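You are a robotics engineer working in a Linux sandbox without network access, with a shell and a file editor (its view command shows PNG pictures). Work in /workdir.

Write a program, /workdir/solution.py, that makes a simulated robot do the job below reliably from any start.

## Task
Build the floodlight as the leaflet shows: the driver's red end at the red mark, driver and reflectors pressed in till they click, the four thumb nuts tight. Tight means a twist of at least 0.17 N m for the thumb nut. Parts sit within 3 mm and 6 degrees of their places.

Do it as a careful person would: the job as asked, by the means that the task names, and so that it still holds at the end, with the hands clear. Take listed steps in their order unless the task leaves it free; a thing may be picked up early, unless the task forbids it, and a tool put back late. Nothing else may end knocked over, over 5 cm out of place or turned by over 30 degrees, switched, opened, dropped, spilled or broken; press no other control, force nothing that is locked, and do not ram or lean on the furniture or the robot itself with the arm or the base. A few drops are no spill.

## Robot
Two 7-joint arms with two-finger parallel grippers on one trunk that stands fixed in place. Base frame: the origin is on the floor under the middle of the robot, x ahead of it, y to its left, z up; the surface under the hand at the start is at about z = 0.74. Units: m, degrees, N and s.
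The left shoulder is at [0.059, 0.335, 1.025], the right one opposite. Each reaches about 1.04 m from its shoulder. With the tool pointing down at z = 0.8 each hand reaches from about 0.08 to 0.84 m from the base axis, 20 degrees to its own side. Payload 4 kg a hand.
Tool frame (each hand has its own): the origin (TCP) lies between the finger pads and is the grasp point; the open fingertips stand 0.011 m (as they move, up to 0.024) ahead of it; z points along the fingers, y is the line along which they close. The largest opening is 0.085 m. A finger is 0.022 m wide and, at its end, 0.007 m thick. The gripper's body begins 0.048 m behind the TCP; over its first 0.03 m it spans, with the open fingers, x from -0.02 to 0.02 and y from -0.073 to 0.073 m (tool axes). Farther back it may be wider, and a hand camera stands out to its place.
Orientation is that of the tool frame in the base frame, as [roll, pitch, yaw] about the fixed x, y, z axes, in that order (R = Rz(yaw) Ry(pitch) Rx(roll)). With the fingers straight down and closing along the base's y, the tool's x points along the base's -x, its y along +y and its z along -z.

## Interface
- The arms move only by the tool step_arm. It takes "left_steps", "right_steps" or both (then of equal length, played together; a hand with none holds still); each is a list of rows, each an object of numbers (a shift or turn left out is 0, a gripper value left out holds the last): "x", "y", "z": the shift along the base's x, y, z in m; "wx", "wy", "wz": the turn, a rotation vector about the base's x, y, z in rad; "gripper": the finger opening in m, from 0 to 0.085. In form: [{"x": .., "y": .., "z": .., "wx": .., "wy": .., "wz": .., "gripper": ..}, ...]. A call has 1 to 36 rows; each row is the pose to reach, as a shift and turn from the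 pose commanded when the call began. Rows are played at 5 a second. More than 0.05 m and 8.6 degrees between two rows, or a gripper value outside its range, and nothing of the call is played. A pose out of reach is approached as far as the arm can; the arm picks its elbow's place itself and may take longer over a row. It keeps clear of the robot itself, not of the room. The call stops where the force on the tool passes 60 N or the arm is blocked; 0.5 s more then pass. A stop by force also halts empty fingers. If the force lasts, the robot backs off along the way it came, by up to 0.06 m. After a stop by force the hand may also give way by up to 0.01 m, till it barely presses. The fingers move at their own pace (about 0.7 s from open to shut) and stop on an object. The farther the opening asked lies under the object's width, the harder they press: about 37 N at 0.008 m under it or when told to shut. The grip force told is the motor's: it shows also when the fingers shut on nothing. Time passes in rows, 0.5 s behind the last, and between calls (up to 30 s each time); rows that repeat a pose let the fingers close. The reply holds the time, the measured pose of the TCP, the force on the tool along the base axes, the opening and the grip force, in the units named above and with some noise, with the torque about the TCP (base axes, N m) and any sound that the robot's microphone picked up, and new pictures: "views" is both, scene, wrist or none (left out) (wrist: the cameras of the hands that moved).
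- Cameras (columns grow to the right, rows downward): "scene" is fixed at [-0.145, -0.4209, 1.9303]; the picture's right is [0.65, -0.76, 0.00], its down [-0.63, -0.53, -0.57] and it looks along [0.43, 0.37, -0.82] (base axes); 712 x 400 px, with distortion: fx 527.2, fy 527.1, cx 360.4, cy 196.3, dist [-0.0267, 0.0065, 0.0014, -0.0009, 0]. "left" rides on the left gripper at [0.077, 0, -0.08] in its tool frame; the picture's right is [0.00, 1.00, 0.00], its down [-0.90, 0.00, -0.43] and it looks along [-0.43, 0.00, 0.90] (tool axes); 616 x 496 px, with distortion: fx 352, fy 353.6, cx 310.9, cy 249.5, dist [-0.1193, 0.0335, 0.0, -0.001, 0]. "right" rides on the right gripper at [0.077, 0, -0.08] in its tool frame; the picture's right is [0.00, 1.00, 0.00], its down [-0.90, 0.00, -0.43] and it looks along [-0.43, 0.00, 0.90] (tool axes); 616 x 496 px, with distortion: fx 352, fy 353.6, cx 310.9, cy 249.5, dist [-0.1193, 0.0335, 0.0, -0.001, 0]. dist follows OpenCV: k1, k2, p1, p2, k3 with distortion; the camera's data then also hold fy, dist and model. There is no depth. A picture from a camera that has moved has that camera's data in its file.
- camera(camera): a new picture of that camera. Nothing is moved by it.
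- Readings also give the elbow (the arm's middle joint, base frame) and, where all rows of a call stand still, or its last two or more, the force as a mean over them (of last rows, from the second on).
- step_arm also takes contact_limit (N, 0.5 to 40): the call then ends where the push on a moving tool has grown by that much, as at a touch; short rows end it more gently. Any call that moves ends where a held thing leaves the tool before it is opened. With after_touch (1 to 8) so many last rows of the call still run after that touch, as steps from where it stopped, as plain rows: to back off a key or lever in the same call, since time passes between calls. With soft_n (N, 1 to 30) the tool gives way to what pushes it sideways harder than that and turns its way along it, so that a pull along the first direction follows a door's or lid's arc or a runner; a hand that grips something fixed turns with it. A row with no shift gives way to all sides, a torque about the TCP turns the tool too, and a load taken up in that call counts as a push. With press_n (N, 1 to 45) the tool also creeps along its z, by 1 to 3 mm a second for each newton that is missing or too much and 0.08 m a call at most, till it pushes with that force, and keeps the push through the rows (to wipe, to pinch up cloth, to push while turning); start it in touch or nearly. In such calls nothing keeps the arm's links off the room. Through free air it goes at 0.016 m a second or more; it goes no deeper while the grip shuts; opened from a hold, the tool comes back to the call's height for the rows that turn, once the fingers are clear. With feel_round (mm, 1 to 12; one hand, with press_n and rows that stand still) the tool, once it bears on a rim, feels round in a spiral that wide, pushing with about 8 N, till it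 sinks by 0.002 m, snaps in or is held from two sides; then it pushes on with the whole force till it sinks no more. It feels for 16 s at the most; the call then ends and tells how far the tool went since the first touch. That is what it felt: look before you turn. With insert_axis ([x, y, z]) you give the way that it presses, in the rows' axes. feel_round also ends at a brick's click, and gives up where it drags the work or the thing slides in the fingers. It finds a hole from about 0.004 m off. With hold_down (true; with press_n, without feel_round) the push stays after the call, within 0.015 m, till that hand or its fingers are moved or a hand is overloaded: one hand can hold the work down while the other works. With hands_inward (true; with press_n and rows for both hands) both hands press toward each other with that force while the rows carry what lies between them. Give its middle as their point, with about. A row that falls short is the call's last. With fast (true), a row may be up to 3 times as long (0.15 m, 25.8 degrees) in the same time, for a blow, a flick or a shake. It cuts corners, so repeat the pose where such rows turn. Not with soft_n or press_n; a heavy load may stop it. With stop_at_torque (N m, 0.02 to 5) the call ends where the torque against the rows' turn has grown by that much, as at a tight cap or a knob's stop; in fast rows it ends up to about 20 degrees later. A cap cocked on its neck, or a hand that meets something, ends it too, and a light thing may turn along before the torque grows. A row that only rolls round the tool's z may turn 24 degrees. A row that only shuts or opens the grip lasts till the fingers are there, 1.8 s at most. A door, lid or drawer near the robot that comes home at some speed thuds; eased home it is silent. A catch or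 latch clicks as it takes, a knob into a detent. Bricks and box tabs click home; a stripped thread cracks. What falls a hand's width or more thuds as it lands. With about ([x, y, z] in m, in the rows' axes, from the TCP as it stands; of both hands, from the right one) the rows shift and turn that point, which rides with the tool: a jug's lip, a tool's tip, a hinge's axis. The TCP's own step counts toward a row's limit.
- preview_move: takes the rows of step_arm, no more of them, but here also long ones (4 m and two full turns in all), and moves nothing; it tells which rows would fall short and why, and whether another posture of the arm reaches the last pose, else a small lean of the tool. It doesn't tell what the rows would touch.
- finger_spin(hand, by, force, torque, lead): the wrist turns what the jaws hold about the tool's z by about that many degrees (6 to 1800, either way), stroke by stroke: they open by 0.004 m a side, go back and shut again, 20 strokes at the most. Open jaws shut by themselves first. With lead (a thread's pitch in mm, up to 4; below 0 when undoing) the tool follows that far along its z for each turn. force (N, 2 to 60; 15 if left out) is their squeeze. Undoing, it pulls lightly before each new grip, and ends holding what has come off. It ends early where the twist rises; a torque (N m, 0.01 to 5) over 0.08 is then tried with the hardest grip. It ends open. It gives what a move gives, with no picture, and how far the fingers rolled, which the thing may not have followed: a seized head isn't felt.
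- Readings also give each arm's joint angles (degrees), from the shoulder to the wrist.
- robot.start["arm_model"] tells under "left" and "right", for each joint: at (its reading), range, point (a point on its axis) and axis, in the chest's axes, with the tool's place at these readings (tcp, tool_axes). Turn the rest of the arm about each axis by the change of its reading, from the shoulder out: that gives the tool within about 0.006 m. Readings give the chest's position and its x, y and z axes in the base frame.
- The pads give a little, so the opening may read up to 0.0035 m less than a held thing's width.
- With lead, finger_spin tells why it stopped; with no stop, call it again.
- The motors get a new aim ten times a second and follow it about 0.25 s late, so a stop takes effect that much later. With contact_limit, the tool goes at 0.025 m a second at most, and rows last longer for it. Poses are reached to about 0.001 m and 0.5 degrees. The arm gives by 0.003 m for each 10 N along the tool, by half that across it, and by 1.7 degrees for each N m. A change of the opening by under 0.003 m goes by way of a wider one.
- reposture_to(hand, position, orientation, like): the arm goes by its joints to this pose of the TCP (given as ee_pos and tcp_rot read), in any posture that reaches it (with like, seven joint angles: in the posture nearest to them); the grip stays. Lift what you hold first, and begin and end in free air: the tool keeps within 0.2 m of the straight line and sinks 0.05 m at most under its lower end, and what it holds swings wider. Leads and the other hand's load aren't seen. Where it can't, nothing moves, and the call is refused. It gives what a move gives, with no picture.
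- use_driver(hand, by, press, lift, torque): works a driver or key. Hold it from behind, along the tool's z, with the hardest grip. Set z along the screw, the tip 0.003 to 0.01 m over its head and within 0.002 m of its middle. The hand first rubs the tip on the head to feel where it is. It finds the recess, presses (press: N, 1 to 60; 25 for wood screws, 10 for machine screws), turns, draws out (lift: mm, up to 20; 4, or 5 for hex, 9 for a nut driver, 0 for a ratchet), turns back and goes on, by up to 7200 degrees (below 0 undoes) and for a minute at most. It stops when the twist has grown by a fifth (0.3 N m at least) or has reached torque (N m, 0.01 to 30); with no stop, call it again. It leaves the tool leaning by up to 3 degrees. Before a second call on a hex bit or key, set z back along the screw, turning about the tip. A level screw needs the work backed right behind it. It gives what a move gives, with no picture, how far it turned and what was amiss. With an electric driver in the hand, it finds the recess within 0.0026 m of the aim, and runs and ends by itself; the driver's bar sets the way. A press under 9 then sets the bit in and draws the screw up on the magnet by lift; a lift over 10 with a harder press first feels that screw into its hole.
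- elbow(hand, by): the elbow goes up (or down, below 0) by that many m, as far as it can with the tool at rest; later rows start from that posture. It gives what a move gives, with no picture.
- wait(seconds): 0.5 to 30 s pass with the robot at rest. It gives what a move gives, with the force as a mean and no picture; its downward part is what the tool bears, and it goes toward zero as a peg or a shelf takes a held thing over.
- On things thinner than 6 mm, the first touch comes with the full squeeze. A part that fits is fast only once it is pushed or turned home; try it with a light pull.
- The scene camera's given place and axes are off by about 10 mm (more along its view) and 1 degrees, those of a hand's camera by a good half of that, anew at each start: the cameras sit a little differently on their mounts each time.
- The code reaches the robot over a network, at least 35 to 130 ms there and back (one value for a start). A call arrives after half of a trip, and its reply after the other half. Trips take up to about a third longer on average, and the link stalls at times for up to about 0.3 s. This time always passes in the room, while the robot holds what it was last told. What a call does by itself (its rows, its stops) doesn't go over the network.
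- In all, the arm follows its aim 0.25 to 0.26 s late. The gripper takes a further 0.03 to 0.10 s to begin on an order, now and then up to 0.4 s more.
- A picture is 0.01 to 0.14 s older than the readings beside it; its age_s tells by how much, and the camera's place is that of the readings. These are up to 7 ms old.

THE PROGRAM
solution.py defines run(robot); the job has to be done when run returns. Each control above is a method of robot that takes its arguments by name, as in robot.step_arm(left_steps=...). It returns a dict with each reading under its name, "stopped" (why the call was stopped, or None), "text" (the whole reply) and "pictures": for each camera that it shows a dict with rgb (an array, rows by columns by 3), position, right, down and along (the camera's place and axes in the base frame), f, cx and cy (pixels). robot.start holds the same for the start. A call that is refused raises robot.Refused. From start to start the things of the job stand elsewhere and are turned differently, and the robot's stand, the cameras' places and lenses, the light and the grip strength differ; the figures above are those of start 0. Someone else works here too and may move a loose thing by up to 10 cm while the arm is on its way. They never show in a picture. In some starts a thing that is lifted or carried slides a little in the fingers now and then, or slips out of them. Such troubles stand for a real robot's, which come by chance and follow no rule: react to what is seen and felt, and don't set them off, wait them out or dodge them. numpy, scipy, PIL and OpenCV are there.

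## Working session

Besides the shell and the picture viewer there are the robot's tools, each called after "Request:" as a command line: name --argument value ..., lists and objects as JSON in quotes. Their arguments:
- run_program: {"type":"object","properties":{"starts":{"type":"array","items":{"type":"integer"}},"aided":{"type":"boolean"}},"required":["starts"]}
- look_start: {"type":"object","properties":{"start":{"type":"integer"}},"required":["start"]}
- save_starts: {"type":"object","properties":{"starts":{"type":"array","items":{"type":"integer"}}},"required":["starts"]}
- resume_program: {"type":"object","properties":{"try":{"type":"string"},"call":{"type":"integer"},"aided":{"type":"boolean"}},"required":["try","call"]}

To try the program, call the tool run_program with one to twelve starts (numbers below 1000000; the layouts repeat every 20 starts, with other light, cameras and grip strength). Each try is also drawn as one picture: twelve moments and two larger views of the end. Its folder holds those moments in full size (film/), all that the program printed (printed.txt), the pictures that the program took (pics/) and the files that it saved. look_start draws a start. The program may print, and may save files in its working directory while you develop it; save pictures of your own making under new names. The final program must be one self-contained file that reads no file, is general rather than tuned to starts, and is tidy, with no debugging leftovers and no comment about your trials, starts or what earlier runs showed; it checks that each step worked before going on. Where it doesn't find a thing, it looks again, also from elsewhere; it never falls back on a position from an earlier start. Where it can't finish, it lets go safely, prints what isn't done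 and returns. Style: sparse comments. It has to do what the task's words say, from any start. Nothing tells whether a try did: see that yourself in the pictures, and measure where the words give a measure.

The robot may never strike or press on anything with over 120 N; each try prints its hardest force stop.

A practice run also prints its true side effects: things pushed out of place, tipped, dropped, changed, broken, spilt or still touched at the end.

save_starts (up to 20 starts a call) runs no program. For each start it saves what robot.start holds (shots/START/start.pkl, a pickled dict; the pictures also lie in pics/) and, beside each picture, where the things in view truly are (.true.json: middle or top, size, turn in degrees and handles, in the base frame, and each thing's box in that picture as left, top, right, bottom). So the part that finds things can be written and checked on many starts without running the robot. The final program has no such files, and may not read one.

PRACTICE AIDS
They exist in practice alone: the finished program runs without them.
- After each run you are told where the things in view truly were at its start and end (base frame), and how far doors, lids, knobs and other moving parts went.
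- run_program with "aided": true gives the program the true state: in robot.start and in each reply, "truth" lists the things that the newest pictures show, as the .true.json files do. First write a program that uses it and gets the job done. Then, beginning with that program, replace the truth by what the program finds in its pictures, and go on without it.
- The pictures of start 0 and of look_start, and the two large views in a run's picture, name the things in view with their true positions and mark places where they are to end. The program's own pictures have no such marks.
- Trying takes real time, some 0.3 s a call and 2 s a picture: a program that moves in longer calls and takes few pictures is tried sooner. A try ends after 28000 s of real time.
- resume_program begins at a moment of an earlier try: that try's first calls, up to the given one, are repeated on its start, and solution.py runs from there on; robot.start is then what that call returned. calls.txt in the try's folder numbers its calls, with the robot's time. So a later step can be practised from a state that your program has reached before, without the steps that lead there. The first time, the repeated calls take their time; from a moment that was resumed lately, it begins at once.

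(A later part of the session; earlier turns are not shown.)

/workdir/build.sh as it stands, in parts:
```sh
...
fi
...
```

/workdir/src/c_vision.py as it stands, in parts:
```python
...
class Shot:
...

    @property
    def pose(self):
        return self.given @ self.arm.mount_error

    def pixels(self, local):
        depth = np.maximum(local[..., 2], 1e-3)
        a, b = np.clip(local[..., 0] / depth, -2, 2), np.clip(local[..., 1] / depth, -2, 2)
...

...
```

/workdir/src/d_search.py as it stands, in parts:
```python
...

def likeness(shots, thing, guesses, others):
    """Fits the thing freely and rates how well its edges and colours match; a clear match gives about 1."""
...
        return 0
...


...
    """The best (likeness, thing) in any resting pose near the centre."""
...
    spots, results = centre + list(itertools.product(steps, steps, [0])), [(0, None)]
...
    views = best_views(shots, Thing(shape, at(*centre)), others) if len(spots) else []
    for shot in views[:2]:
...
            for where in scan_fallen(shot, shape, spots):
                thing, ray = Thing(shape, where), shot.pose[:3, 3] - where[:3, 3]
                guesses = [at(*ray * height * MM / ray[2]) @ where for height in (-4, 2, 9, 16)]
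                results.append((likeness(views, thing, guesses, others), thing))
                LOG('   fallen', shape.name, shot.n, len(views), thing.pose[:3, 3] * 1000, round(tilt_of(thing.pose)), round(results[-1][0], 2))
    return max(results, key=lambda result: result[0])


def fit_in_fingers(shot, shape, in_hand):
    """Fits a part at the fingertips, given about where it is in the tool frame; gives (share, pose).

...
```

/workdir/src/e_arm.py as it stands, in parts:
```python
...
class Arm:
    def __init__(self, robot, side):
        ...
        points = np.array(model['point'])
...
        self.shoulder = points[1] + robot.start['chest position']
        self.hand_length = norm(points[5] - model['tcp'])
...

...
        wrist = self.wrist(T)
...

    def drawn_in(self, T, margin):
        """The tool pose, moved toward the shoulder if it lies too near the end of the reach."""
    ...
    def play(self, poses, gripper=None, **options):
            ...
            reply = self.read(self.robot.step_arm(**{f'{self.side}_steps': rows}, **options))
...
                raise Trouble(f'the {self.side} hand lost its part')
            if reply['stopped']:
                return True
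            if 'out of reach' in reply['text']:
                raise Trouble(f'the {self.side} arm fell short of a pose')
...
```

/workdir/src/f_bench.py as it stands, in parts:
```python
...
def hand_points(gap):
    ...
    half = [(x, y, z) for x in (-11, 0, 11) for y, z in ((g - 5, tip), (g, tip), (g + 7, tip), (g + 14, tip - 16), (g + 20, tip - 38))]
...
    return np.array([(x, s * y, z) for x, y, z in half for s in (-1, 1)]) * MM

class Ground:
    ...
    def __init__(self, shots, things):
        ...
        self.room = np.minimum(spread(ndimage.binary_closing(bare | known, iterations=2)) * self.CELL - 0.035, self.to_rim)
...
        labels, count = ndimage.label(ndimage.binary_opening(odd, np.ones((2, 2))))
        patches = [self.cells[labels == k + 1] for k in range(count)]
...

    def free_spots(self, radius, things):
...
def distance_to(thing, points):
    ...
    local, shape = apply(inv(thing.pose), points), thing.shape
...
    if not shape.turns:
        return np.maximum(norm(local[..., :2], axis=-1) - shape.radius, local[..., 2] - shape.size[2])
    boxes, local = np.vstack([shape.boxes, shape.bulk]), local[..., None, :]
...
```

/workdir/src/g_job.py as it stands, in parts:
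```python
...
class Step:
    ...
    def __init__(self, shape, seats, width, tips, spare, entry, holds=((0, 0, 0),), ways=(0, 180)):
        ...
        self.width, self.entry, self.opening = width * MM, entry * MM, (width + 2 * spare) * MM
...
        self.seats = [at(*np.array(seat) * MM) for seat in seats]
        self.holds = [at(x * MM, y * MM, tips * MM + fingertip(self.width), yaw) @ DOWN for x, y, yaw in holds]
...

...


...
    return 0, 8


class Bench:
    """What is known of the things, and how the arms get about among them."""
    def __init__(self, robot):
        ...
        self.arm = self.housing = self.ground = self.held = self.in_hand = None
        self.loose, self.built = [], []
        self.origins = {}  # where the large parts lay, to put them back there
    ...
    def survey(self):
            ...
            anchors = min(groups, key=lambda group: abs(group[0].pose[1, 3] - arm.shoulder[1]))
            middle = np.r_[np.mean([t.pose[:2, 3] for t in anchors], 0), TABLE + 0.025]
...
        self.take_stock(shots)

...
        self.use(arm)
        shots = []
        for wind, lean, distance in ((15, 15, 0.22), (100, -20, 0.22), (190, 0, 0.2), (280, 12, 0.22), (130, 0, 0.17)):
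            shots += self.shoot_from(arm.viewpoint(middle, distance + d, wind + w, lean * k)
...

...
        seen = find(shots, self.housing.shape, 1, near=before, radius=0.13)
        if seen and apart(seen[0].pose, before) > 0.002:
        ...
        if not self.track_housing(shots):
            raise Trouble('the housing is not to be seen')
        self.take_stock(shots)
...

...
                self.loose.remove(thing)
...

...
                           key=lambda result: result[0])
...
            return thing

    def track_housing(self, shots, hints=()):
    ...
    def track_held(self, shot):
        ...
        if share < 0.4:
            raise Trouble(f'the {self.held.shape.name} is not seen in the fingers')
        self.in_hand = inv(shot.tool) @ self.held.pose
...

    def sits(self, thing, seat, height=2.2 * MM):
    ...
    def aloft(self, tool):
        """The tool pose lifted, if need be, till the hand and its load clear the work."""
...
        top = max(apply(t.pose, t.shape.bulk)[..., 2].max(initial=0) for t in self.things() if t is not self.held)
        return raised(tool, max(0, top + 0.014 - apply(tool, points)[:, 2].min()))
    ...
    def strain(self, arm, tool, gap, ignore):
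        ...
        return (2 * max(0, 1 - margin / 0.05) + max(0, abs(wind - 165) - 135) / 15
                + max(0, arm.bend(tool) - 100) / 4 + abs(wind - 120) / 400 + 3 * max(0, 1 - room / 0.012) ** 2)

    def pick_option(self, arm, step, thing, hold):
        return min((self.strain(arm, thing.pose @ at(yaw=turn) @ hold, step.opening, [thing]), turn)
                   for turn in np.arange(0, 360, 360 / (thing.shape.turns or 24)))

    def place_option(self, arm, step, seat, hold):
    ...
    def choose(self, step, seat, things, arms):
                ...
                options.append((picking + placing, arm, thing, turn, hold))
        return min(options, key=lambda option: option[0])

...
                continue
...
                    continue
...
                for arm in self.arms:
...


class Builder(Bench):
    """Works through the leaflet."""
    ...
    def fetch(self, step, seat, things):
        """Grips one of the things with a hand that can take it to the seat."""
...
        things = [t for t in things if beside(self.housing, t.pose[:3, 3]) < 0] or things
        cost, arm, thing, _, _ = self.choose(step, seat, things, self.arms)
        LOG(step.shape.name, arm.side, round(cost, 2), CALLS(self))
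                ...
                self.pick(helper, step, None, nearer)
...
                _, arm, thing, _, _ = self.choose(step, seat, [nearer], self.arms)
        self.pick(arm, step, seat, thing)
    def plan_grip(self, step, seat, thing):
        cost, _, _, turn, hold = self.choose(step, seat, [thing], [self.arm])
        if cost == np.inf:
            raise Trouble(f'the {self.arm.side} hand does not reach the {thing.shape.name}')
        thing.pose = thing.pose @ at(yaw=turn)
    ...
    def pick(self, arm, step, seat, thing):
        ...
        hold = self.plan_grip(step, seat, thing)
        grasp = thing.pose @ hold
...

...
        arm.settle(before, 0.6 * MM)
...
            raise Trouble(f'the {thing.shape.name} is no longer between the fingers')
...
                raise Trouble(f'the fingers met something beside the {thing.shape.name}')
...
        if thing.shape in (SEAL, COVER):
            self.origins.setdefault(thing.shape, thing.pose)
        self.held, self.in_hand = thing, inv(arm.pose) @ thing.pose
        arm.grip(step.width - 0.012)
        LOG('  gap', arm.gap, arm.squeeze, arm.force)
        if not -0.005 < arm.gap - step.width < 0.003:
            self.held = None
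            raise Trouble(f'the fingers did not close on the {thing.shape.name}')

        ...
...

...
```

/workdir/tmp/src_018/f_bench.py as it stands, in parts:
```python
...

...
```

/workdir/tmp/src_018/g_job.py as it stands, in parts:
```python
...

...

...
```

```bash
cd /workdir && cat > tmp/e.py <<'E'
import sys; sys.path.insert(0,'/workdir/tmp')
from ed import *
# search
between('d_search.py','def likeness','def fit_in_fingers','''def likeness(shots, thing, guesses, others):
    """Fits the thing freely and rates how well its edges and colours match; a clear match gives about 1."""
    share, points = best_fit(shots, thing, guesses, (4, 4, 4, 8, 8, 6), (2.5, 2, 1.5, 1, 1, 0.7), others)
    if thing.foot < TABLE - 0.006 or any(o.shape is thing.shape and norm(o.middle - thing.middle) < 0.015
                                         for o in others if o is not thing):
        return 0
    views = max(len(shots), 2)
    shown = min(1, points / (0.2 * views * len(thing.looks.edges)))
    return share * shown + sum(paint_match(shot, thing, others) for shot in shots) / (3 * views)


def find_fallen(shots, shape, centre, others):
    """The best (likeness, thing) in any resting pose near the centre."""
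    steps = np.arange(-0.03, 0.03, 2 * MM)
    spots, results = centre + list(itertools.product(steps, steps, [0])), [(0, None)]
    spots = spots[np.all([distance_to(o, spots + (0, 0, 0.014)) > 0.007 for o in others], 0)]
    views = best_views(shots, Thing(shape, at(*centre)), others) if len(spots) else []
    for shot in views[:2]:
        if coloured(sample(shot.rgb, shot.project(2 * spots - centre)), shape.fallen.paint[0][0]).any():
            for where in scan_fallen(shot, shape, spots):
                thing, ray = Thing(shape, where), shot.pose[:3, 3] - where[:3, 3]
                guesses = [at(*ray * height * MM / ray[2]) @ where for height in (-4, 2, 9, 16)]
                results.append((likeness(views, thing, guesses, others), thing))
                LOG('   fallen', shape.name, shot.n, len(views), thing.pose[:3, 3] * 1000, round(tilt_of(thing.pose)), round(results[-1][0], 2))
    return max(results, key=lambda result: result[0])


''')
sub('c_vision.py','''    @property
    def overturned''','''    @property
    def foot(self):
        return apply(self.pose, hull_points(self.shape))[:, 2].min()

    @property
    def overturned''')
sub('f_bench.py','''    if not shape.turns:
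        return np.maximum(norm(local''','''    if thing.overturned:
        return (abs(local - shape.size * (0, 0, 0.5)) - shape.size / 2).max(-1)
    if not shape.turns:
        return np.maximum(norm(local''')
sub('f_bench.py','''    half += [(20, 70, tip - 62), (-20, 70, tip - 62), (102, 15, -85), (80, 15, -72), (-60, 20, -80), (80, 45, -140)]
''','''    half += [(20, 70, tip - 62), (-20, 70, tip - 62), (102, 15, -85), (80, 15, -72), (80, 45, -140),
             (-60, 20, -80), (-55, 20, -120), (-40, 15, -180), (-40, 25, -250), (40, 25, -250)]
''')
sub('f_bench.py',"(self.to_strange > 0) & np.all","(self.to_strange > 0.03) & np.all")
sub('f_bench.py',"binary_opening(odd, np.ones((3, 3))))","binary_opening(odd, np.ones((2, 2))))")
sub('f_bench.py',"if len(patch) < 300]","if 5 < len(patch) < 300]")
# arm
sub('e_arm.py','''            if reply['stopped']:
                return True
''','''            if 'left the tool' in (reply['stopped'] or ''):
                raise Trouble(f'the {self.side} hand lost its part')
            if reply['stopped']:
                return True
''')
sub('e_arm.py','''            if holding and self.squeeze < 5:
                raise Trouble(f'the {self.side} hand lost its part')
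            if 'left the tool' in (reply['stopped'] or ''):
''','''            if (holding and self.squeeze < 5) or 'left the tool' in (reply['stopped'] or ''):
''')
sub('e_arm.py','''    def drawn_in''','''    def bend(self, T):
        """The angle between forearm and fingers, with the elbow up."""
        wrist = self.wrist(T)
        d = norm(wrist)
        rise = np.arcsin(wrist[2] / d) - np.arccos((self.fore ** 2 + d ** 2 - self.upper ** 2) / (2 * self.fore * d))
        return np.degrees(np.arccos(np.r_[unit(wrist[:2]) * np.cos(rise), np.sin(rise)] @ T[:3, 2]))

    def drawn_in''')
sub('e_arm.py','''        upper, fore = norm(points[3] - points[1]), norm(points[5] - points[3])
''','''        self.upper, self.fore = upper, fore = norm(points[3] - points[1]), norm(points[5] - points[3])
''')
# job
sub('g_job.py','''        self.seats = [at''','''        self.waist = np.array([0, 0, (tips * MM + shape.size[2]) / 2])
        self.seats = [at''')
sub('g_job.py','''class Bench:''','''def leaned(tool, degrees):
    """The tool pose turned about the line along which the fingers close; above 0 the camera rises."""
    return tool @ pose(rotvec=(0, np.radians(degrees), 0))


def best_lean(in_hand):
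    """The hand's lean at which a held part can be set down best, and how far from upright that leaves it."""
    for up, cost in (((0, 0, 1), 0), ((1, 0, 0), 2), ((-1, 0, 0), 2), ((0, 1, 0), 3.5), ((0, -1, 0), 3.5), ((0, 0, -1), 6)):
        x, y, z = in_hand[:3, :3] @ up
        lean = np.degrees(np.arctan2(x, -z))
        if abs(y) < 0.6 and -42 < lean < 62:
            return lean, cost
    return 0, 8


class Bench:''')
sub('g_job.py','''            calibrate(arm, [s for s in shots if s.arm is arm] + self.circle(arm, anchors), anchors)''','''            middle = np.r_[np.mean([t.pose[:2, 3] for t in anchors], 0), TABLE + 0.025]
            calibrate(arm, [s for s in shots if s.arm is arm] + self.circle(arm, middle), anchors)''')
sub('g_job.py','''    def circle(self, arm, things):
        """Shots of the things from all sides."""
        self.use(arm)
        middle, shots = np.r_[np.mean([t.pose[:2, 3] for t in things], 0), TABLE + 0.025], []
''','''    def circle(self, arm, middle):
        """Shots of a place from all sides."""
        self.use(arm)
        shots = []
''')
sub('g_job.py','def look_again(self, attempt):','def look_again(self, step, attempt):')
sub('g_job.py','''        shots, before = self.overview(attempt), self.housing.pose
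''','''        mishap, shots, before = self.arm.pose[:3, 3], self.overview(attempt), self.housing.pose
''')
sub('g_job.py','''            raise Trouble('the housing is not to be seen')
        self.take_stock(shots)
''','''            raise Trouble('the housing is not to be seen')
        self.take_stock(shots)
        if step.shape.rests:
            self.seek_fallen(step, shots, mishap)

    def seek_fallen(self, step, shots, mishap):
        """Looks closely at doubtful places, those near the mishap first, while a part of this step is missing."""
        places = [[centre] for centre in self.ground.oddments]
        for thing in [t for t in self.loose if t.shape is step.shape]:
            if likeness(best_views(shots, thing, self.things()), thing, [thing.pose], self.things()) < 0.9:
                LOG('  doubtful', thing.pose[:3, 3] * 1000)
                self.loose.remove(thing)
                places = [p for p in places if norm(p[0] - thing.middle) > 0.025]
                places.append([np.r_[thing.middle[:2], max(thing.foot, TABLE)]])
        height = RIM + 11 * MM if step.shape is NUT else step.seats[0][2, 3]
        places.append(apply(self.housing.pose, list(itertools.product((-0.055, 0, 0.055), (-0.03, 0.03), [height]))))
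        for centres in sorted(places, key=lambda centres: norm(centres - mishap, axis=1).min())[:6]:
            if sum(t.shape is step.shape for t in self.loose + self.built) < len(step.seats):
                self.examine(step.shape, centres)

    def examine(self, shape, centres):
        """Looks at a place from all sides for a part in any pose, and adds it to the loose ones."""
        middle = np.mean(centres, 0) + (0, 0, 0.01)
        shots = self.circle(min(self.arms, key=lambda arm: norm(arm.shoulder - middle)), middle)
        score, thing = max((find_fallen(shots, shape, centre, self.things() + self.built) for centre in centres),
                           key=lambda result: result[0])
        LOG('  examined', middle * 1000, len(shots), round(score, 2), thing and (round(tilt_of(thing.pose)), TRUE(shots[-1], thing)))
        if score > 0.8:
            self.loose.append(thing)
            return thing
''')
sub('g_job.py','''        points = [(0, 0, 0.024)] + (list(apply(self.in_hand, hull_points(self.held.shape))) if self.held else [])
''','''        points = [*hand_points(0), *(apply(self.in_hand, hull_points(self.held.shape)) if self.held else ())]
''')
sub('g_job.py','''                + abs(wind - 120) / 400 + 3''','''                + max(0, arm.bend(tool) - 100) / 4 + abs(wind - 120) / 400 + 3''')
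sub('g_job.py','''        return min(options, key=lambda option: option[0])


class Builder''','''        return min(options, key=lambda option: option[0])

    def slanting_grips(self, step, thing):
        """Yields (cost, arm, tool pose, part pose) for the ways to grip an overturned part."""
        waist = apply(thing.pose, step.waist)
        level_way = np.degrees(np.arctan2(thing.pose[2, 1], thing.pose[2, 0])) * (not thing.shape.turns)
        for turn in range(0, 360, 90 if thing.shape.turns else 15 if tilt_of(thing.pose) > 170 else 180):
            axis = (np.radians(turn), 0, 0) if thing.shape is DRIVER else (0, 0, np.radians(turn + level_way))
            frame = thing.pose @ pose(rotvec=axis)
            part = thing.pose if thing.shape.turns else frame
            if abs(frame[2, 1]) > 0.45:
                continue
            upright = at(*waist, yaw_of(frame)) @ pose(rotvec=(np.arcsin(frame[2, 1]), 0, 0)) @ DOWN
            for lean, aside, depth in itertools.product((-40, -32, -15, 0, 15, 35, 55), (0, -4, 4, -8, 8), (7, 4, 2)):
                tool = leaned(upright, lean) @ at(aside * MM, 0, depth * MM - fingertip(step.width))
                if apply(tool, hand_points(step.width))[:, 2].min() < thing.foot + 0.6 * MM:
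                    continue
                end_lean, cost = best_lean(inv(tool) @ part)
                end = leaned(DOWN, end_lean)
                drop = Thing(thing.shape, end @ inv(tool) @ part).foot - apply(end, hand_points(step.width))[:, 2].min()
                cost += 1.5 / min(depth, 11 - abs(aside)) + max(0, drop + MM) / 0.008
                for arm in self.arms:
                    yield cost + self.strain(arm, tool, step.opening, [thing]), arm, tool, part


class Builder''')
sub('g_job.py','''        things = [t for t in things if beside(self.housing, t.pose[:3, 3]) < 0] or things
''','''        things = [self.turn_upright(step, seat, thing) for thing in things]
        things = [t for t in things if beside(self.housing, t.pose[:3, 3]) < 0] or things
''')
between('g_job.py','''        grasp = thing.pose @ hold
        before''','''    def lift(''','''        grasp = thing.pose @ hold
        self.grasp(step, thing, grasp, thing.shape.size[2] + fingertip(step.opening) - hold[2, 3] + 0.005)

    def grasp(self, step, thing, goal, approach):
        arm, before = self.arm, goal @ at(z=-approach)
        self.travel(before, None if abs(arm.gap - step.opening) < 0.003 else step.opening)
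        arm.settle(before, 0.6 * MM)
        seen = Thing(thing.shape, None)
        share, _ = best_fit([arm.shoot()], seen, [thing.pose], (2, 2, 2, 2, 2, 1), (2, 1.5, 1, 0.7))
        LOG('  before', round(share, 2), twist(inv(thing.pose) @ seen.pose) * 1000)
        if share < 0.35 or apart(seen.pose, thing.pose) > 0.004:
            raise Trouble(f'the {thing.shape.name} is no longer between the fingers')
        if arm.feel(goal, 5, 2 * MM):
            if norm(arm.pose[:3, 3] - goal[:3, 3]) > 0.003:
                raise Trouble(f'the fingers met something beside the {thing.shape.name}')
            goal = arm.pose @ at(z=-MM - fingertip(step.width) + fingertip(step.opening))
        arm.settle(goal, 0.4 * MM)
        if thing.shape in (SEAL, COVER):
            self.origins.setdefault(thing.shape, thing.pose)
        self.held, self.in_hand = thing, inv(arm.pose) @ thing.pose
        arm.grip(step.width - 0.012)
        LOG('  gap', arm.gap, arm.squeeze, arm.force)
        if not -0.005 < arm.gap - step.width < 0.003:
            self.held = None
            raise Trouble(f'the fingers did not close on the {thing.shape.name}')

    def turn_upright(self, step, seat, thing):
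        """Rights an overturned part by quarter turns: grips it leaning one way, sets it down leaning the other."""
        for _ in range(5):
            if not thing.overturned:
                return thing
            cost, arm, tool, thing.pose = min(self.slanting_grips(step, thing), key=lambda option: option[0],
                                              default=(np.inf, None, None, thing.pose))
            if cost == np.inf:
                break
            LOG('  turning', arm.side, round(cost, 2), 'lean', round(tilt_of(tool @ DOWN)), best_lean(inv(tool) @ thing.pose), 'wind', round(arm.wind(tool)), 'waist', apply(inv(tool) @ thing.pose, step.waist) * 1000, 'room', round(self.clearance(tool, step.opening, [thing]), 3))
            self.use(arm)
            self.grasp(step, thing, tool, 0.035)
            self.set_aside(step, seat)
            self.loose.remove(thing)
            thing = self.examine(step.shape, [np.r_[thing.middle[:2], TABLE + 0.003]])
            if not thing:
                break
        raise Trouble(f'the {step.shape.name} could not be turned upright')

    def set_aside(self, step, seat):
        if not self.lift(0.02):
            raise Trouble(f'the {step.shape.name} does not come free')
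        self.set_down(step, seat)

''')
sub('g_job.py','''                if not self.lift(0.02):
                    raise Trouble(f'the {step.shape.name} does not come free')
                self.set_down(step, seat)
                _, arm''','''                self.set_aside(step, seat)
                _, arm''')
between('g_job.py','''        options = [(3, self.origins''','''        if cost == np.inf:
            raise Trouble(f'there is no free''','''        options = [(3, self.origins[thing.shape])] if thing.shape in self.origins else []
        lean, _ = best_lean(self.in_hand)
        for spot in sorted(spots, key=lambda p: norm(p - arm.pose[:3, 3])):
            if arm.margin(at(*spot) @ step.holds[0]) < 0.02:
                continue
            for wind in (120, 60, 180, 240) if thing.shape.turns or abs(lean) > 20 else (120,):
                there = Thing(thing.shape, leaned(arm.facing(*spot, wind), lean) @ self.in_hand)
                there.pose = at(*(spot - there.middle)[:2], TABLE + 0.006 - there.foot) @ there.pose
                cost = self.strain(arm, there.pose @ inv(self.in_hand), step.opening, ())
                later = Thing(thing.shape, at(*spot[:2], TABLE + 0.006, yaw_of(there.pose)))
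                options.append((cost + self.choose(step, seat, [later], self.arms)[0], there.pose))
            if min(cost for cost, _ in options) < 1.5 or sum(cost < np.inf for cost, _ in options) > 40:
                break
        cost, thing.pose = min(options, key=lambda option: option[0], default=(np.inf, thing.pose))
''')
sub('g_job.py','''            raise Trouble(f'the {self.held.shape.name} is not seen in the fingers')
        self.in_hand = inv(shot.tool) @ self.held.pose
''','''            raise Trouble(f'the {self.held.shape.name} is not seen in the fingers')
        self.in_hand = inv(shot.tool) @ self.held.pose
        if tilt_of(DOWN @ self.in_hand) > 11:
            raise Trouble(f'the {self.held.shape.name} has turned in the fingers')
''')
sub('g_job.py','self.look_again(attempt - 1)','self.look_again(step, attempt - 1)')
sub('g_job.py','for attempt in range(7):','for attempt in range(8):')
sub('z_log.py','''ground={k: v.astype(np.float16) if v.dtype != bool else v for k, v in b.ground.__dict__.items()})''','''ground={k: np.array(v).astype(np.float16) for k, v in b.ground.__dict__.items()})''')
E
python3 tmp/e.py && ./build.sh && ls runs/017_start10/state* runs/017_start11/state* runs/018_start{16,20,21}/state* | tr '\n' ' ' | sed 's/runs\///g'
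```

```text
017_start10/state125.txt 017_start10/state153.txt 017_start10/state191.txt 017_start10/state225.txt 017_start10/state257.txt 017_start10/state296.txt 017_start10/state326.txt 017_start10/state359.txt 017_start10/state416.txt 017_start10/state461.txt 017_start10/state49.txt 017_start10/state526.txt 017_start10/state84.txt 017_start11/state120.txt 017_start11/state157.txt 017_start11/state193.txt 017_start11/state49.txt 017_start11/state79.txt 018_start16/state103.txt 018_start16/state116.txt 018_start16/state131.txt 018_start16/state143.txt 018_start16/state159.txt 018_start16/state173.txt 018_start16/state186.txt 018_start16/state201.txt 018_start16/state53.txt 018_start16/state65.txt 018_start16/state76.txt 018_start16/state91.txt 018_start20/state109.txt 018_start20/state125.txt 018_start20/state139.txt 018_start20/state157.txt 018_start20/state172.txt 018_start20/state188.txt 018_start20/state203.txt 018_start20/state216.txt 018_start20/state53.txt 018_start20/state68.txt 018_start20/state83.txt 018_start20/state94.txt 018_start21/state113.txt 018_start21/state130.txt 018_start21/state144.txt 018_start21/state158.txt 018_start21/state172.txt 018_start21/state187.txt 018_start21/state202.txt 018_start21/state219.txt 018_start21/state53.txt 018_start21/state69.txt 018_start21/state81.txt 018_start21/state98.txt 
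```

```bash
cd /workdir && cat > tmp/x_turn.py <<'E'

def _build(b):
    b.survey(); b.arm = min(b.arms, key=lambda a: -apart(a.pose, a.rest))
    for step in (STEPS[1], STEPS[2], STEPS[5]):
        for attempt in range(2):
            try:
                if attempt: b.free_hand(step, step.seats[0])
                b.look_again(step, attempt)
                LOG('ready', CALLS(b))
                for t in [t for t in b.loose if t.shape is step.shape]: b.turn_upright(step, step.seats[0], t)
                break
            except (Trouble, b.robot.Refused) as e: print('trouble', e)
Builder.build = _build
E
./build.sh runs/018_start21/state219.txt tmp/x_turn.py
```

```text
(no output)
```

Request:
resume_program --try "018_start21" --call 219 --aided true

```text
start 21: the program ran to its end; ended at 1362 s after 334 calls; force stops 0; side effects: fl nut on the floor; picture: runs/019_start21/film.png
truly, at the start (base frame, m): floodlight housing middle [0.462, 0.156, 0.772], turned -146.0 degrees; led module middle [0.445, -0.043, 0.759], turned -90.0 degrees; led module middle [0.445, -0.115, 0.759], turned -90.0 degrees; led module middle [0.445, -0.187, 0.759], turned -90.0 degrees; seal frame middle [0.322, 0.472, 0.76], turned -96.0 degrees; glazed cover middle [0.496, 0.476, 0.778], turned -90.0 degrees; led driver middle [0.529, -0.08, 0.758], turned 68.0 degrees; reflector cup middle [0.265, 0.275, 0.749], turned 44.0 degrees; reflector cup middle [0.256, 0.128, 0.749], turned -18.0 degrees; reflector cup middle [0.462, -0.284, 0.749], turned 151.0 degrees; thumb nut middle [0.243, 0.021, 0.748], turned 142.0 degrees; thumb nut middle [0.314, -0.104, 0.754], turned 85.0 degrees; thumb nut middle [0.379, -0.119, 0.754], turned 63.0 degrees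; thumb nut middle [0.383, -0.21, 0.754], turned -140.0 degrees; address label middle [0.545, -0.395, 0.815], turned -90.0 degrees; floodlight leaflet middle [0.729, 0.248, 0.873], turned -86.0 degrees
truly, at the end (base frame, m): floodlight housing middle [0.462, 0.156, 0.772], turned -146.0 degrees; led module middle [0.445, -0.038, 0.759], turned -91.0 degrees; led module middle [0.449, -0.08, 0.751], turned -93.0 degrees; led module middle [0.496, 0.212, 0.767], turned 59.0 degrees; seal frame middle [0.322, 0.472, 0.76], turned -96.0 degrees; glazed cover middle [0.496, 0.476, 0.778], turned -90.0 degrees; led driver middle [0.518, 0.017, 0.752], turned -169.0 degrees; reflector cup middle [0.327, 0.243, 0.749], turned 10.0 degrees; reflector cup middle [0.251, 0.137, 0.756], turned -42.0 degrees; reflector cup middle [0.462, -0.286, 0.749], turned 151.0 degrees; thumb nut middle [0.262, 0.067, 0.753], turned 85.0 degrees; thumb nut middle [0.363, -0.132, 0.754], turned -162.0 degrees; thumb nut middle [0.342, -0.172, 0.759], turned -141.0 degrees; floodlight cover board middle [0.397, 0.464, 0.749], turned -96.0 degrees; red banana plug middle [0.469, -0.71, 0.746], turned 0.0 degrees; red banana plug middle [0.511, -0.71, 0.746], turned 0.0 degrees
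trouble the fingers met something beside the LED module
trouble the fingers met something beside the LED module
Not done: driver, LED module, LED module, LED module, reflector, reflector, reflector, seal frame, cover, thumb nut, thumb nut, thumb nut, thumb nut.
```

```bash
cd /workdir; grep -v -E "cand|stage|   fallen" runs/019_start21/log.txt | sed 's/np.float64//g;s/array//g' | cut -c1-330
```

```text
  housing 0.83 2540 [ 0.1 -0.3 -0.1 -0.1 -0.1 -0.7]
stock [('hou', 455, 168, 739), ('dri', 518, 17, 739), ('LED', 442, -40, 743), ('LED', 449, -80, 743), ('ref', 461, -286, 739), ('ref', 328, 243, 740), ('ref', 516, 476, 797), ('sea', 322, 471, 758), ('cov', 497, 476, 758), ('thu', 369, -80, 742), ('thu', 268, 68, 747), ('thu', 500, 155, 742)]
  doubtful [441.9 -40.1 745.1]
  examined [ 342.2 -176.4  753. ] 5 0.18 (90, ('true err', ([-110.8,  -93.8,    6.7]), -93.0, 0, [0.746, 0.757]))
  examined [442.2 -39.6 751.4] 5 1.22 (1, ('true err', ([-1.2, -0.6,  0.1]), -91.0, 0, [0.754, 0.765]))
  examined [657.8  49.6 753. ] 3 0.44 (160, ('true err', ([ 171.1, -138. ,  -18.9]), 59.0, 162, [0.755, 0.778]))
  examined [454.6 167.6 767.2] 5 1.16 (162, ('true err', ([ 1.3,  0.2, -1.1]), 59.0, 162, [0.755, 0.778]))
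ready call 288
  turning right 7.83 lean 15 ((56.90739665864914), 3.5) wind 82 waist [ 0.   0.  18.5] room 0.0
  before 0.91 [ 1.3  1.1 -0.2 -3.8 11.6  1.5]
trouble the fingers met something beside the LED module
  housing 0.89 2089 [-0.1 -0.  -0.2  0.2  0.1  0.4]
stock [('hou', 455, 168, 739), ('dri', 518, 18, 740), ('LED', 444, -39, 754), ('LED', 448, -80, 746), ('ref', 461, -286, 740), ('ref', 328, 243, 740), ('ref', 540, -410, 742), ('sea', 323, 472, 758), ('cov', 497, 476, 758), ('thu', 369, -79, 742), ('thu', 451, 122, 738), ('thu', 504, 158, 732)]
  examined [454.7 167.7 767.1] 5 1.15 (162, ('true err', ([ 1.4,  0.2, -1.1]), 59.0, 162, [0.755, 0.778]))
ready call 333
  turning right 7.82 lean 15 ((56.888959725906666), 3.5) wind 82 waist [-0.  -0.  18.5] room 0.0
  before 0.87 [ 1.5  1.   0.2 -0.  10.5  1.3]
trouble the fingers met something beside the LED module
  housing 0.86 2554 [ 0.1  0.1  0.1 -0.1 -0.1 -0.2]
stock [('hou', 455, 168, 739), ('dri', 519, 18, 740), ('LED', 442, -40, 743), ('LED', 448, -81, 746), ('ref', 461, -286, 740), ('ref', 328, 243, 740), ('ref', 503, -419, 771), ('sea', 323, 471, 759), ('cov', 497, 476, 758), ('thu', 369, -80, 742), ('thu', 267, 68, 747), ('thu', 450, 120, 743), ('thu', 488, 146, 742)]
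  doubtful [ 503.2 -419.7  770.9]
  examined [454.7 167.5 775.2] 5 0.63 (99, ('true err', ([182.6, -54.7,  32.3]), -42.0, 62, [0.726, 0.787]))
  examined [542.5 131.6 753. ] 5 0 None
  examined [585.2 151.1 753. ] 5 0.24 (63, ('true err', ([ 247.5, -121.8,    7.3]), 10.0, 0, [0.74, 0.759]))
  examined [562.2 123.6 753. ] 5 0 None
  examined [650. 258. 753.] 3 0.74 (65, ('true err', ([334.5,   9.3,  26.3]), 10.0, 0, [0.74, 0.759]))
  examined [638. 126. 753.] 3 0.78 (101, ('true err', ([ 333.5, -138.7,   11.6]), 10.0, 0, [0.74, 0.759]))
ready call 421
  housing 0.81 2470 [-0.   0.  -0.2 -0.1 -0.  -0.2]
stock [('hou', 455, 168, 739), ('dri', 519, 18, 740), ('LED', 444, -38, 753), ('LED', 448, -80, 745), ('ref', 328, 243, 739), ('ref', 462, -286, 740), ('ref', 502, -424, 761), ('sea', 322, 471, 759), ('cov', 497, 476, 758), ('thu', 369, -80, 742), ('thu', 267, 67, 745)]
  doubtful [368.9 -80.1 742. ]
  doubtful [262.6  66.7 745.3]
  examined [585.1 150.1 753. ] 5 0 None
  examined [648. 258. 753.] 3 0.67 (91, ('true err', ([-336.5,   17.8,  751.2]), -128.0, 90, [-0.004, 0.029]))
  examined [560. 122. 753.] 5 0 None
  examined [542.5 131.6 753. ] 5 0 None
  tight way 0.006
  examined [658.1  49.2 753. ] 3 0.41 (88, ('true err', ([285.6, 149.3,   9.9]), 158.0, 180, [0.746, 0.762]))
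  examined [369.  -79.8 751.7] 5 1.01 (179, ('true err', ([-0.2, -0.4, -0.7]), 158.0, 180, [0.746, 0.762]))
ready call 503
  turning right 2.9 lean 55 ((-34.748124175945506), 2) wind 126 waist [-8.   0.  19.7] room 0.019
  before 0.89 [ -0.    0.   -0.6   6.9 -20.5  -2.6]
  gap 0.0249 28.2 [-0.5  0.6  0.4]
  set down 0.04 [ 363.2 -100.   758. ]
  examined [ 363.5 -107.6  753. ] 5 0.98 (89, ('true err', ([-1.2,  0.1, -0.8]), -174.0, 90, [0.744, 0.773]))
  turning right 0.44 lean 55 ((-34.03448772447031), 0) wind 117 waist [-0.  -0.  19.7] room 0.027
  before 0.85 [-0.6  0.2  0.3  5.  -8.   0.3]
  gap 0.0241 27.9 [-0.2 -0.4  0.9]
  set down 0.03 [ 364. -132.  746.]
  examined [ 363.1 -132.2  753. ] 5 1.22 (1, ('true err', ([-0.9, -0.8, -0.4]), -162.0, 0, [0.746, 0.762]))
Not done: driver, LED module, LED module, LED module, reflector, reflector, reflector, seal frame, cover, thumb nut, thumb nut, thumb nut, thumb nut.
```

```bash
cd /workdir && python3 tmp/v1.py runs/019_start21 None 0.8 3 28 29 30 31 32 33; grep -n "contact_limit" runs/019_start21/calls_full.txt | head -2 | cut -c1-260
```

```text
41:293 673.0 step_arm right {'right_steps': 31, 'contact_limit': 5} [0.4887, 0.2168, 0.8022] [179.6, 15.0, 149.3] [-1.4, -0.8, 0.2] [0.02, -0.01, 0.0] 0.0519 0.1 [50.3, 69.4, -29.4, 39.5, 43.5, 78.3, 76.8] stopped in row 21 (right hand): the force on the tool 
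70:340 800.8 step_arm right {'right_steps': 31, 'contact_limit': 5} [0.4888, 0.2177, 0.8031] [179.1, 15.0, 149.5] [0.9, -0.3, -0.1] [0.04, 0.01, -0.01] 0.052 0.1 [52.7, 67.5, -19.6, 40.8, 34.4, 75.1, 79.6] stopped in row 18 (right hand): the force on the tool 
```

View /workdir/tmp/a.png

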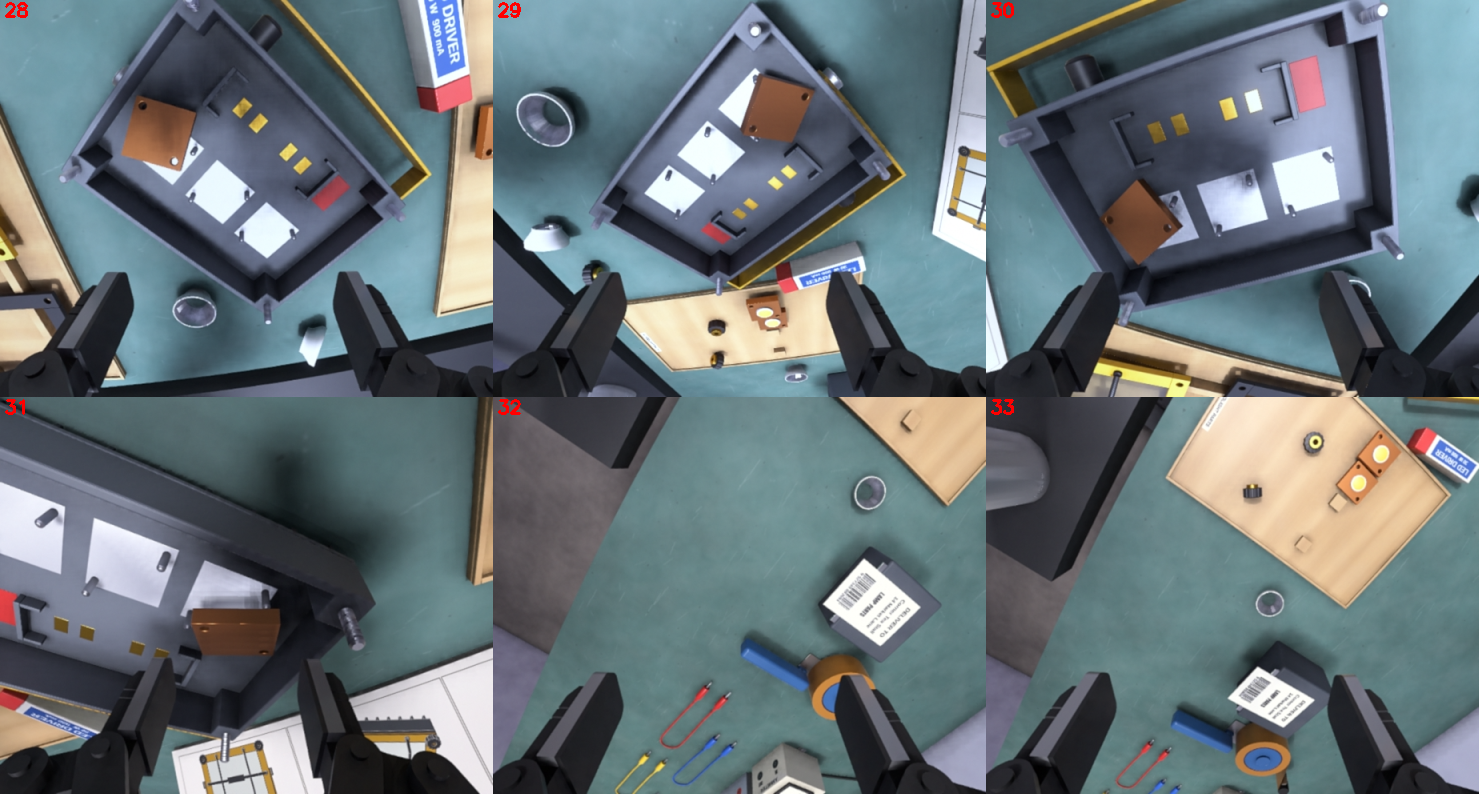

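```bash
cd /workdir && cat > tmp/e.py <<'E'
import sys; sys.path.insert(0,'/workdir/tmp')
from ed import *
sub('f_bench.py',"odd = (odd > 0) & (self.to_strange > 0.03) & np.all([beside(t, self.cells) > 0.004 for t in things], 0)",
 "odd = (odd > 0) & np.all([distance_to(t, self.cells) > 0.006 for t in things], 0)")
sub('f_bench.py','''        patches = [self.cells[labels == k + 1] for k in range(count)]
        self.oddments = [patch.mean(0) + (0, 0, 0.003) for patch in patches if 5 < len(patch) < 300]
''','''        self.oddments = [self.cells[patch].mean(0) + (0, 0, 0.003) for patch in (labels == k + 1 for k in range(count))
                         if 5 < patch.sum() < 300 and self.to_strange[patch].min() > 0.015]
''')
between('g_job.py','    def slanting_grips','class Builder','''    def awkward_grips(self, step, thing):
        """Yields (cost, arm, tool pose, part pose) for the ways to grip a part that is overturned or hemmed in."""
        shape, hand = thing.shape, hand_points(step.width)
        level_way = 0 if shape.turns else np.arctan2(thing.pose[2, 1], thing.pose[2, 0])
        for turn, along in itertools.product(np.radians(range(0, 360, 90 if shape.turns else 20)),
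                                             (0, -0.014, 0.014) if shape.turns else (0,)):
            frame = thing.pose @ pose(rotvec=(turn, 0, 0) if shape is DRIVER else (0, 0, turn + level_way))
            part, slant = thing.pose if shape.turns else frame, np.arcsin(frame[2, 1])
            if abs(slant) > 0.5:
                continue
            waist = apply(thing.pose, step.waist) + along * frame[:3, 0]
            upright = at(*waist, yaw_of(frame)) @ pose(rotvec=(slant, 0, 0)) @ DOWN
            for lean, aside, depth in itertools.product((-40, -32, -15, 0, 15, 35, 55), (0, -4, 4, -8, 8), (7, 4, 2)):
                tool = leaned(upright, lean) @ at(aside * MM, 0, depth * MM - fingertip(step.width))
                if apply(tool, hand)[:, 2].min() < thing.foot + 0.6 * MM:
                    continue
                end_lean, cost = best_lean(inv(tool) @ part)
                end = leaned(DOWN, end_lean)
                drop = Thing(shape, end @ inv(tool) @ part).foot - apply(end, hand)[:, 2].min()
                room = min(self.clearance(tool @ at(z=-back), step.opening, [thing]) for back in (0, 0.01, 0.02))
                cost += (1.5 / min(depth, 11 - abs(aside)) + max(0, drop + MM) / 0.008 + abs(along) / 0.02
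                         + 2 * abs(slant) + 10 * max(0, 1 - room / 0.004) + self.mistrust(tool))
                for arm in self.arms:
                    yield cost + self.strain(arm, tool, step.opening, [thing]), arm, tool, part


''')
sub('g_job.py','''        return min((self.strain(arm, thing.pose @ at(yaw=turn) @ hold, step.opening, [thing]), turn)
                   for turn in np.arange(0, 360, 360 / (thing.shape.turns or 24)))
''','''        tools = {turn: thing.pose @ at(yaw=turn) @ hold for turn in np.arange(0, 360, 360 / (thing.shape.turns or 24))}
        return min((self.strain(arm, T, step.opening, [thing]) + self.mistrust(T), turn) for turn, T in tools.items())
''')
sub('g_job.py','''    def pick_option''','''    def mistrust(self, tool):
        """A cost for resembling grips that did not work."""
        return sum(3 * np.exp(-(apart(tool, T) / 0.008) ** 2) * (tool[:3, 1] @ T[:3, 1]) ** 8 for T in self.failed_grips)

    def pick_option''')
sub('g_job.py','self.loose, self.built = [], []','self.loose, self.built, self.failed_grips = [], [], []')
sub('g_job.py','''        if arm.feel(goal, 5, 2 * MM):
''','''        self.failed_grips.append(goal)
        if arm.feel(goal, 5, 2 * MM):
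''')
between('g_job.py','''            raise Trouble(f'the fingers did not close''','''            if cost == np.inf:
                break''','''            raise Trouble(f'the fingers did not close on the {thing.shape.name}')
        self.failed_grips.pop()

    def lay_ready(self, step, seat, thing):
        """Gets a part upright and into the open; a quarter turn is a grip leaning one way, let go leaning the other."""
        for _ in range(5):
            hemmed_in = step.shape.rests and sum(apart(T, thing.pose) < 0.015 for T in self.failed_grips) > 1
            if not thing.overturned and not hemmed_in:
                return thing
            cost, arm, tool, thing.pose = min(self.awkward_grips(step, thing), key=lambda option: option[0],
                                              default=(np.inf, None, None, thing.pose))
''')
sub('g_job.py','self.turn_upright(step, seat, thing)','self.lay_ready(step, seat, thing)')
sub('g_job.py',"norm(centres - mishap, axis=1).min())[:6]","norm(centres - mishap, axis=1).min())[:8]")
E
python3 tmp/e.py; sed -i 's/turn_upright/lay_ready/' tmp/x_turn.py; ./build.sh runs/018_start21/state219.txt tmp/x_turn.py
cat > tmp/f5.py <<'E'
import sys,time; sys.path.insert(0,'/workdir/tmp')
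from f1 import *
exec(open('/workdir/tmp/f4.py').read().split('for d,n in')[0])
for d,n in eval(sys.argv[1]):
    S=load_run(d,range(n,n+12))[0]; T=truth(S); others=[t for t in T if t.t['tilt']<40]
    t0=time.time(); g=Ground(S,others)
    print(d,round(time.time()-t0,1),[(t.shape.name[:3],t.t['tilt'],round(min(norm(c[:2]-t.pose[:2,3]) for c in g.oddments)*1000)) for t in T if t not in others],'false',[(c[:2]*1000).round().astype(int).tolist() for c in g.oddments if all(norm(c[:2]-t.pose[:2,3])>.03 for t in T if t not in others)])
E
python3 tmp/f5.py "[('018_start21',56),('017_start10',119),('018_start18',56),('018_start16',56),('018_start20',56),('017_start11',36),('019_start21',1),('019_start21',32)]"
```

```text
018_start21 0.9 [('LED', 162, 208), ('ref', 62, 3), ('thu', 90, 504), ('thu', 90, 3), ('thu', 180, 8), ('thu', 90, 3)] false [[230, 392], [234, 420], [241, 475], [466, 541], [471, -707], [488, -870], [510, -704], [510, 420], [520, 537], [556, -817], [600, -817], [611, -599], [654, 750], [728, -596], [733, -570], [786, 742], [798, -638], [836, 750], [890, 750], [915, -845]]
017_start10 0.9 [('thu', 90, 3)] false [[224, 422], [250, -98], [470, -704], [490, -886], [488, -870], [509, -699], [557, -818], [600, -814], [612, -608], [802, -645], [866, -751]]
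018_start18 0.9 [('ref', 62, 4)] false [[294, -76], [304, -41], [306, -82], [318, 518], [414, 622], [518, -892], [516, -820], [520, -655], [526, 538], [536, -829], [556, -894], [560, -655], [558, -818], [606, -810], [650, -810], [651, 543], [656, 594], [830, -576], [838, 794], [856, 780], [924, 794], [987, 802]]
018_start16 0.9 [('ref', 62, 6)] false [[198, 124], [198, 234], [237, 415], [238, 354], [246, -132], [325, 417], [306, -28], [304, 490], [306, 324], [343, 327], [356, -36], [352, 366], [399, 360], [451, 496], [455, 376], [470, -702], [476, 542], [490, -882], [488, -870], [508, 500], [512, 376], [510, -703], [557, -813], [598, -814], [707, -619], [735, -582], [780, 877], [830, 892], [860, 892], [882, -826], [988, -635], [988, -435]]
018_start20 0.9 [('ref', 180, 3), ('thu', 90, 4), ('thu', 90, 118)] false [[258, -80], [460, 530], [470, -702], [503, 536], [510, -702], [559, -813], [601, -817], [602, -880], [712, -614], [735, -584], [760, -608], [786, 746], [799, -647], [919, -849], [960, -726]]
017_start11 0.8 [('LED', 180, 2)] false [[244, 534], [258, -104], [454, 522], [470, -703], [490, -886], [511, -703], [515, 517], [556, -813], [598, -813], [726, 744], [735, -573], [757, -605], [814, 746], [832, -760], [882, -823]]
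019_start21 0.7 [('LED', 162, 204), ('ref', 62, 2), ('thu', 90, 503), ('thu', 90, 3), ('thu', 180, 101), ('thu', 90, 4)] false [[234, 420], [242, 476], [468, 537], [471, -707], [488, -870], [510, -706], [510, 416], [522, 537], [556, -817], [599, -817], [733, -579], [797, -636], [810, 740], [912, -845]]
019_start21 0.7 [('LED', 162, 206), ('ref', 62, 2), ('thu', 90, 489), ('thu', 90, 2), ('thu', 180, 3), ('thu', 90, 3)] false [[229, 406], [240, 476], [252, -123], [468, 416], [467, 537], [464, -701], [507, -703], [524, 416], [524, 536], [553, -815], [550, -882], [595, -813], [732, -596], [738, -572]]
```

Request:
resume_program --try "018_start21" --call 219 --aided true

```text
start 21: the program ran to its end; ended at 1293 s after 321 calls; force stops 0; side effects: fl nut on the floor; picture: runs/020_start21/film.png
truly, at the start (base frame, m): floodlight housing middle [0.462, 0.156, 0.772], turned -146.0 degrees; led module middle [0.445, -0.043, 0.759], turned -90.0 degrees; led module middle [0.445, -0.115, 0.759], turned -90.0 degrees; led module middle [0.445, -0.187, 0.759], turned -90.0 degrees; seal frame middle [0.322, 0.472, 0.76], turned -96.0 degrees; glazed cover middle [0.496, 0.476, 0.778], turned -90.0 degrees; led driver middle [0.529, -0.08, 0.758], turned 68.0 degrees; reflector cup middle [0.265, 0.275, 0.749], turned 44.0 degrees; reflector cup middle [0.256, 0.128, 0.749], turned -18.0 degrees; reflector cup middle [0.462, -0.284, 0.749], turned 151.0 degrees; thumb nut middle [0.243, 0.021, 0.748], turned 142.0 degrees; thumb nut middle [0.314, -0.104, 0.754], turned 85.0 degrees; thumb nut middle [0.379, -0.119, 0.754], turned 63.0 degrees; thumb nut middle [0.383, -0.21, 0.754], turned -140.0 degrees; address label middle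 [0.545, -0.395, 0.815], turned -90.0 degrees; floodlight leaflet middle [0.729, 0.248, 0.873], turned -86.0 degrees
truly, at the end (base frame, m): floodlight housing middle [0.462, 0.156, 0.772], turned -146.0 degrees; led module middle [0.444, -0.038, 0.759], turned -91.0 degrees; led module middle [0.449, -0.08, 0.751], turned -93.0 degrees; led module middle [0.497, 0.212, 0.767], turned 59.0 degrees; seal frame middle [0.322, 0.472, 0.76], turned -96.0 degrees; glazed cover middle [0.496, 0.476, 0.778], turned -90.0 degrees; reflector cup middle [0.327, 0.243, 0.749], turned 10.0 degrees; reflector cup middle [0.288, -0.149, 0.755], turned 180.0 degrees; reflector cup middle [0.462, -0.286, 0.749], turned 151.0 degrees; thumb nut middle [0.262, 0.067, 0.753], turned 85.0 degrees; thumb nut middle [0.369, -0.079, 0.754], turned 158.0 degrees; thumb nut middle [0.358, -0.174, 0.759], turned -10.0 degrees; floodlight cover board middle [0.397, 0.464, 0.749], turned -96.0 degrees; red banana plug middle [0.469, -0.71, 0.746], turned 0.0 degrees; red banana plug middle [0.511, -0.71, 0.746], turned 0.0 degrees; address label middle [0.545, -0.395, 0.815], turned -90.0 degrees
trouble the fingers met something beside the LED module
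trouble the fingers met something beside the LED module
trouble the right hand lost its part
trouble the right hand lost its part
Not done: driver, LED module, LED module, LED module, reflector, reflector, reflector, seal frame, cover, thumb nut, thumb nut, thumb nut, thumb nut.
```

```bash
cd /workdir; grep -v -E "cand|stage|   fallen|^stock|housing 0" runs/020_start21/log.txt | sed 's/np.float64//g;s/array//g' | cut -c1-200
```

```text
  examined [ 341.8 -173.8  753. ] 5 0.16 (89, ('true err', ([-107.8,  -90.5,   14.9]), -93.0, 0, [0.746, 0.757]))
  examined [258. -92. 753.] 5 0 None
  examined [454.7 167.5 767.2] 5 1.17 (162, ('true err', ([ 1.2,  0.1, -1. ]), 59.0, 162, [0.755, 0.778]))
ready call 281
  turning left 14.83 lean 0 ((18.206494503660828), 6) wind 165 waist [13.3  0.  24.9] room 0.002
  before 0.99 [  0.2   0.1  -0.4 -10.2   8.9  -3.6]
trouble the fingers met something beside the LED module
  examined [454.8 167.7 767. ] 5 1.16 (162, ('true err', ([ 0.5,  0.1, -1.1]), 59.0, 162, [0.755, 0.778]))
ready call 326
  turning left 17.43 lean 0 ((17.785141972966674), 6) wind 165 waist [13.3 -0.  24.8] room 0.002
  before 0.98 [  0.2   0.2   0.1 -17.1  14.2  -3.5]
trouble the fingers met something beside the LED module
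  doubtful [ 504.7 -387.9  795.7]
  examined [454.6 167.5 775.4] 5 0.65 (100, ('true err', ([182.8, -54.5,  32.5]), -42.0, 62, [0.726, 0.787]))
  examined [510. 416. 753.] 5 0.57 (154, ('true err', ([188.3, 171.8,  27.3]), 10.0, 0, [0.74, 0.759]))
  examined [249.7 134.7 753. ] 5 0.98 (63, ('true err', ([ 0.5, -0.5, -0.5]), -42.0, 62, [0.726, 0.787]))
ready call 388
  turning left 0.21 lean 15 ((47.578065317974094), 0) wind 120 waist [-4.  -0.  15.2] room 0.023
  before 0.66 [ 0.1  0.4  0.6 -0.3 -6.7  0. ]
  gap 0.0408 26.5 [-0.1 -0.6 -0.3]
  set down 0.18 [ 316. -180.  746.]
  examined [ 316.1 -179.5  753. ] 5 1.24 (0, ('true err', ([-0.8,  0.1,  0. ]), -80.0, 0, [0.746, 0.765]))
  doubtful [368.8 -79.8 741.9]
  doubtful [263.7  66.5 746.3]
  doubtful [448.3 119.8 742.3]
  doubtful [486.5 144.6 741.2]
  examined [ 344.4 -172.   753. ] 5 0.95 (90, ('true err', ([-0.5,  0. , -0.4]), -144.0, 90, [0.743, 0.773]))
  examined [369.  -79.6 751.6] 5 0.99 (179, ('true err', ([-0.2, -0.3, -0.6]), 158.0, 180, [0.746, 0.762]))
  examined [265.2  66.7 754.8] 5 1.07 (89, ('true err', ([ 0.8, -0.1, -1.1]), 85.0, 90, [0.735, 0.77]))
  examined [449.3 119.9 751.3] 5 0 None
  examined [486.9 145.1 750.6] 5 0 None
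  examined [ 470.5 -703.1  753. ] 5 0 None
  examined [ 509.8 -704.9  753. ] 5 0 None
  examined [ 733.3 -580.2  753. ] 4 0.24 (96, ('true err', ([ 379.6, -411.6,    6.9]), -144.0, 90, [0.743, 0.773]))
ready call 525
  turning right 19.64 lean 25 ((15.076352768763963), 2) wind 82 waist [-4.  -0.  21.7] room -0.001
  before 0.83 [-1.   0.1 -0.2  5.8 -1.8  0.2]
  gap 0.0247 27.8 [0.  0.  0.2]
  set down 0.04 [ 412.9 -172.1  758. ]
trouble the right hand lost its part
  !! 537 stopped in row 1 (right hand): the held thing left the tool; the commanded pose is now the measured one ['stopped in row 1 (right hand): the held thing left the tool; the commanded pose is no
trouble the right hand lost its part
Not done: driver, LED module, LED module, LED module, reflector, reflector, reflector, seal frame, cover, thumb nut, thumb nut, thumb nut, thumb nut.
```

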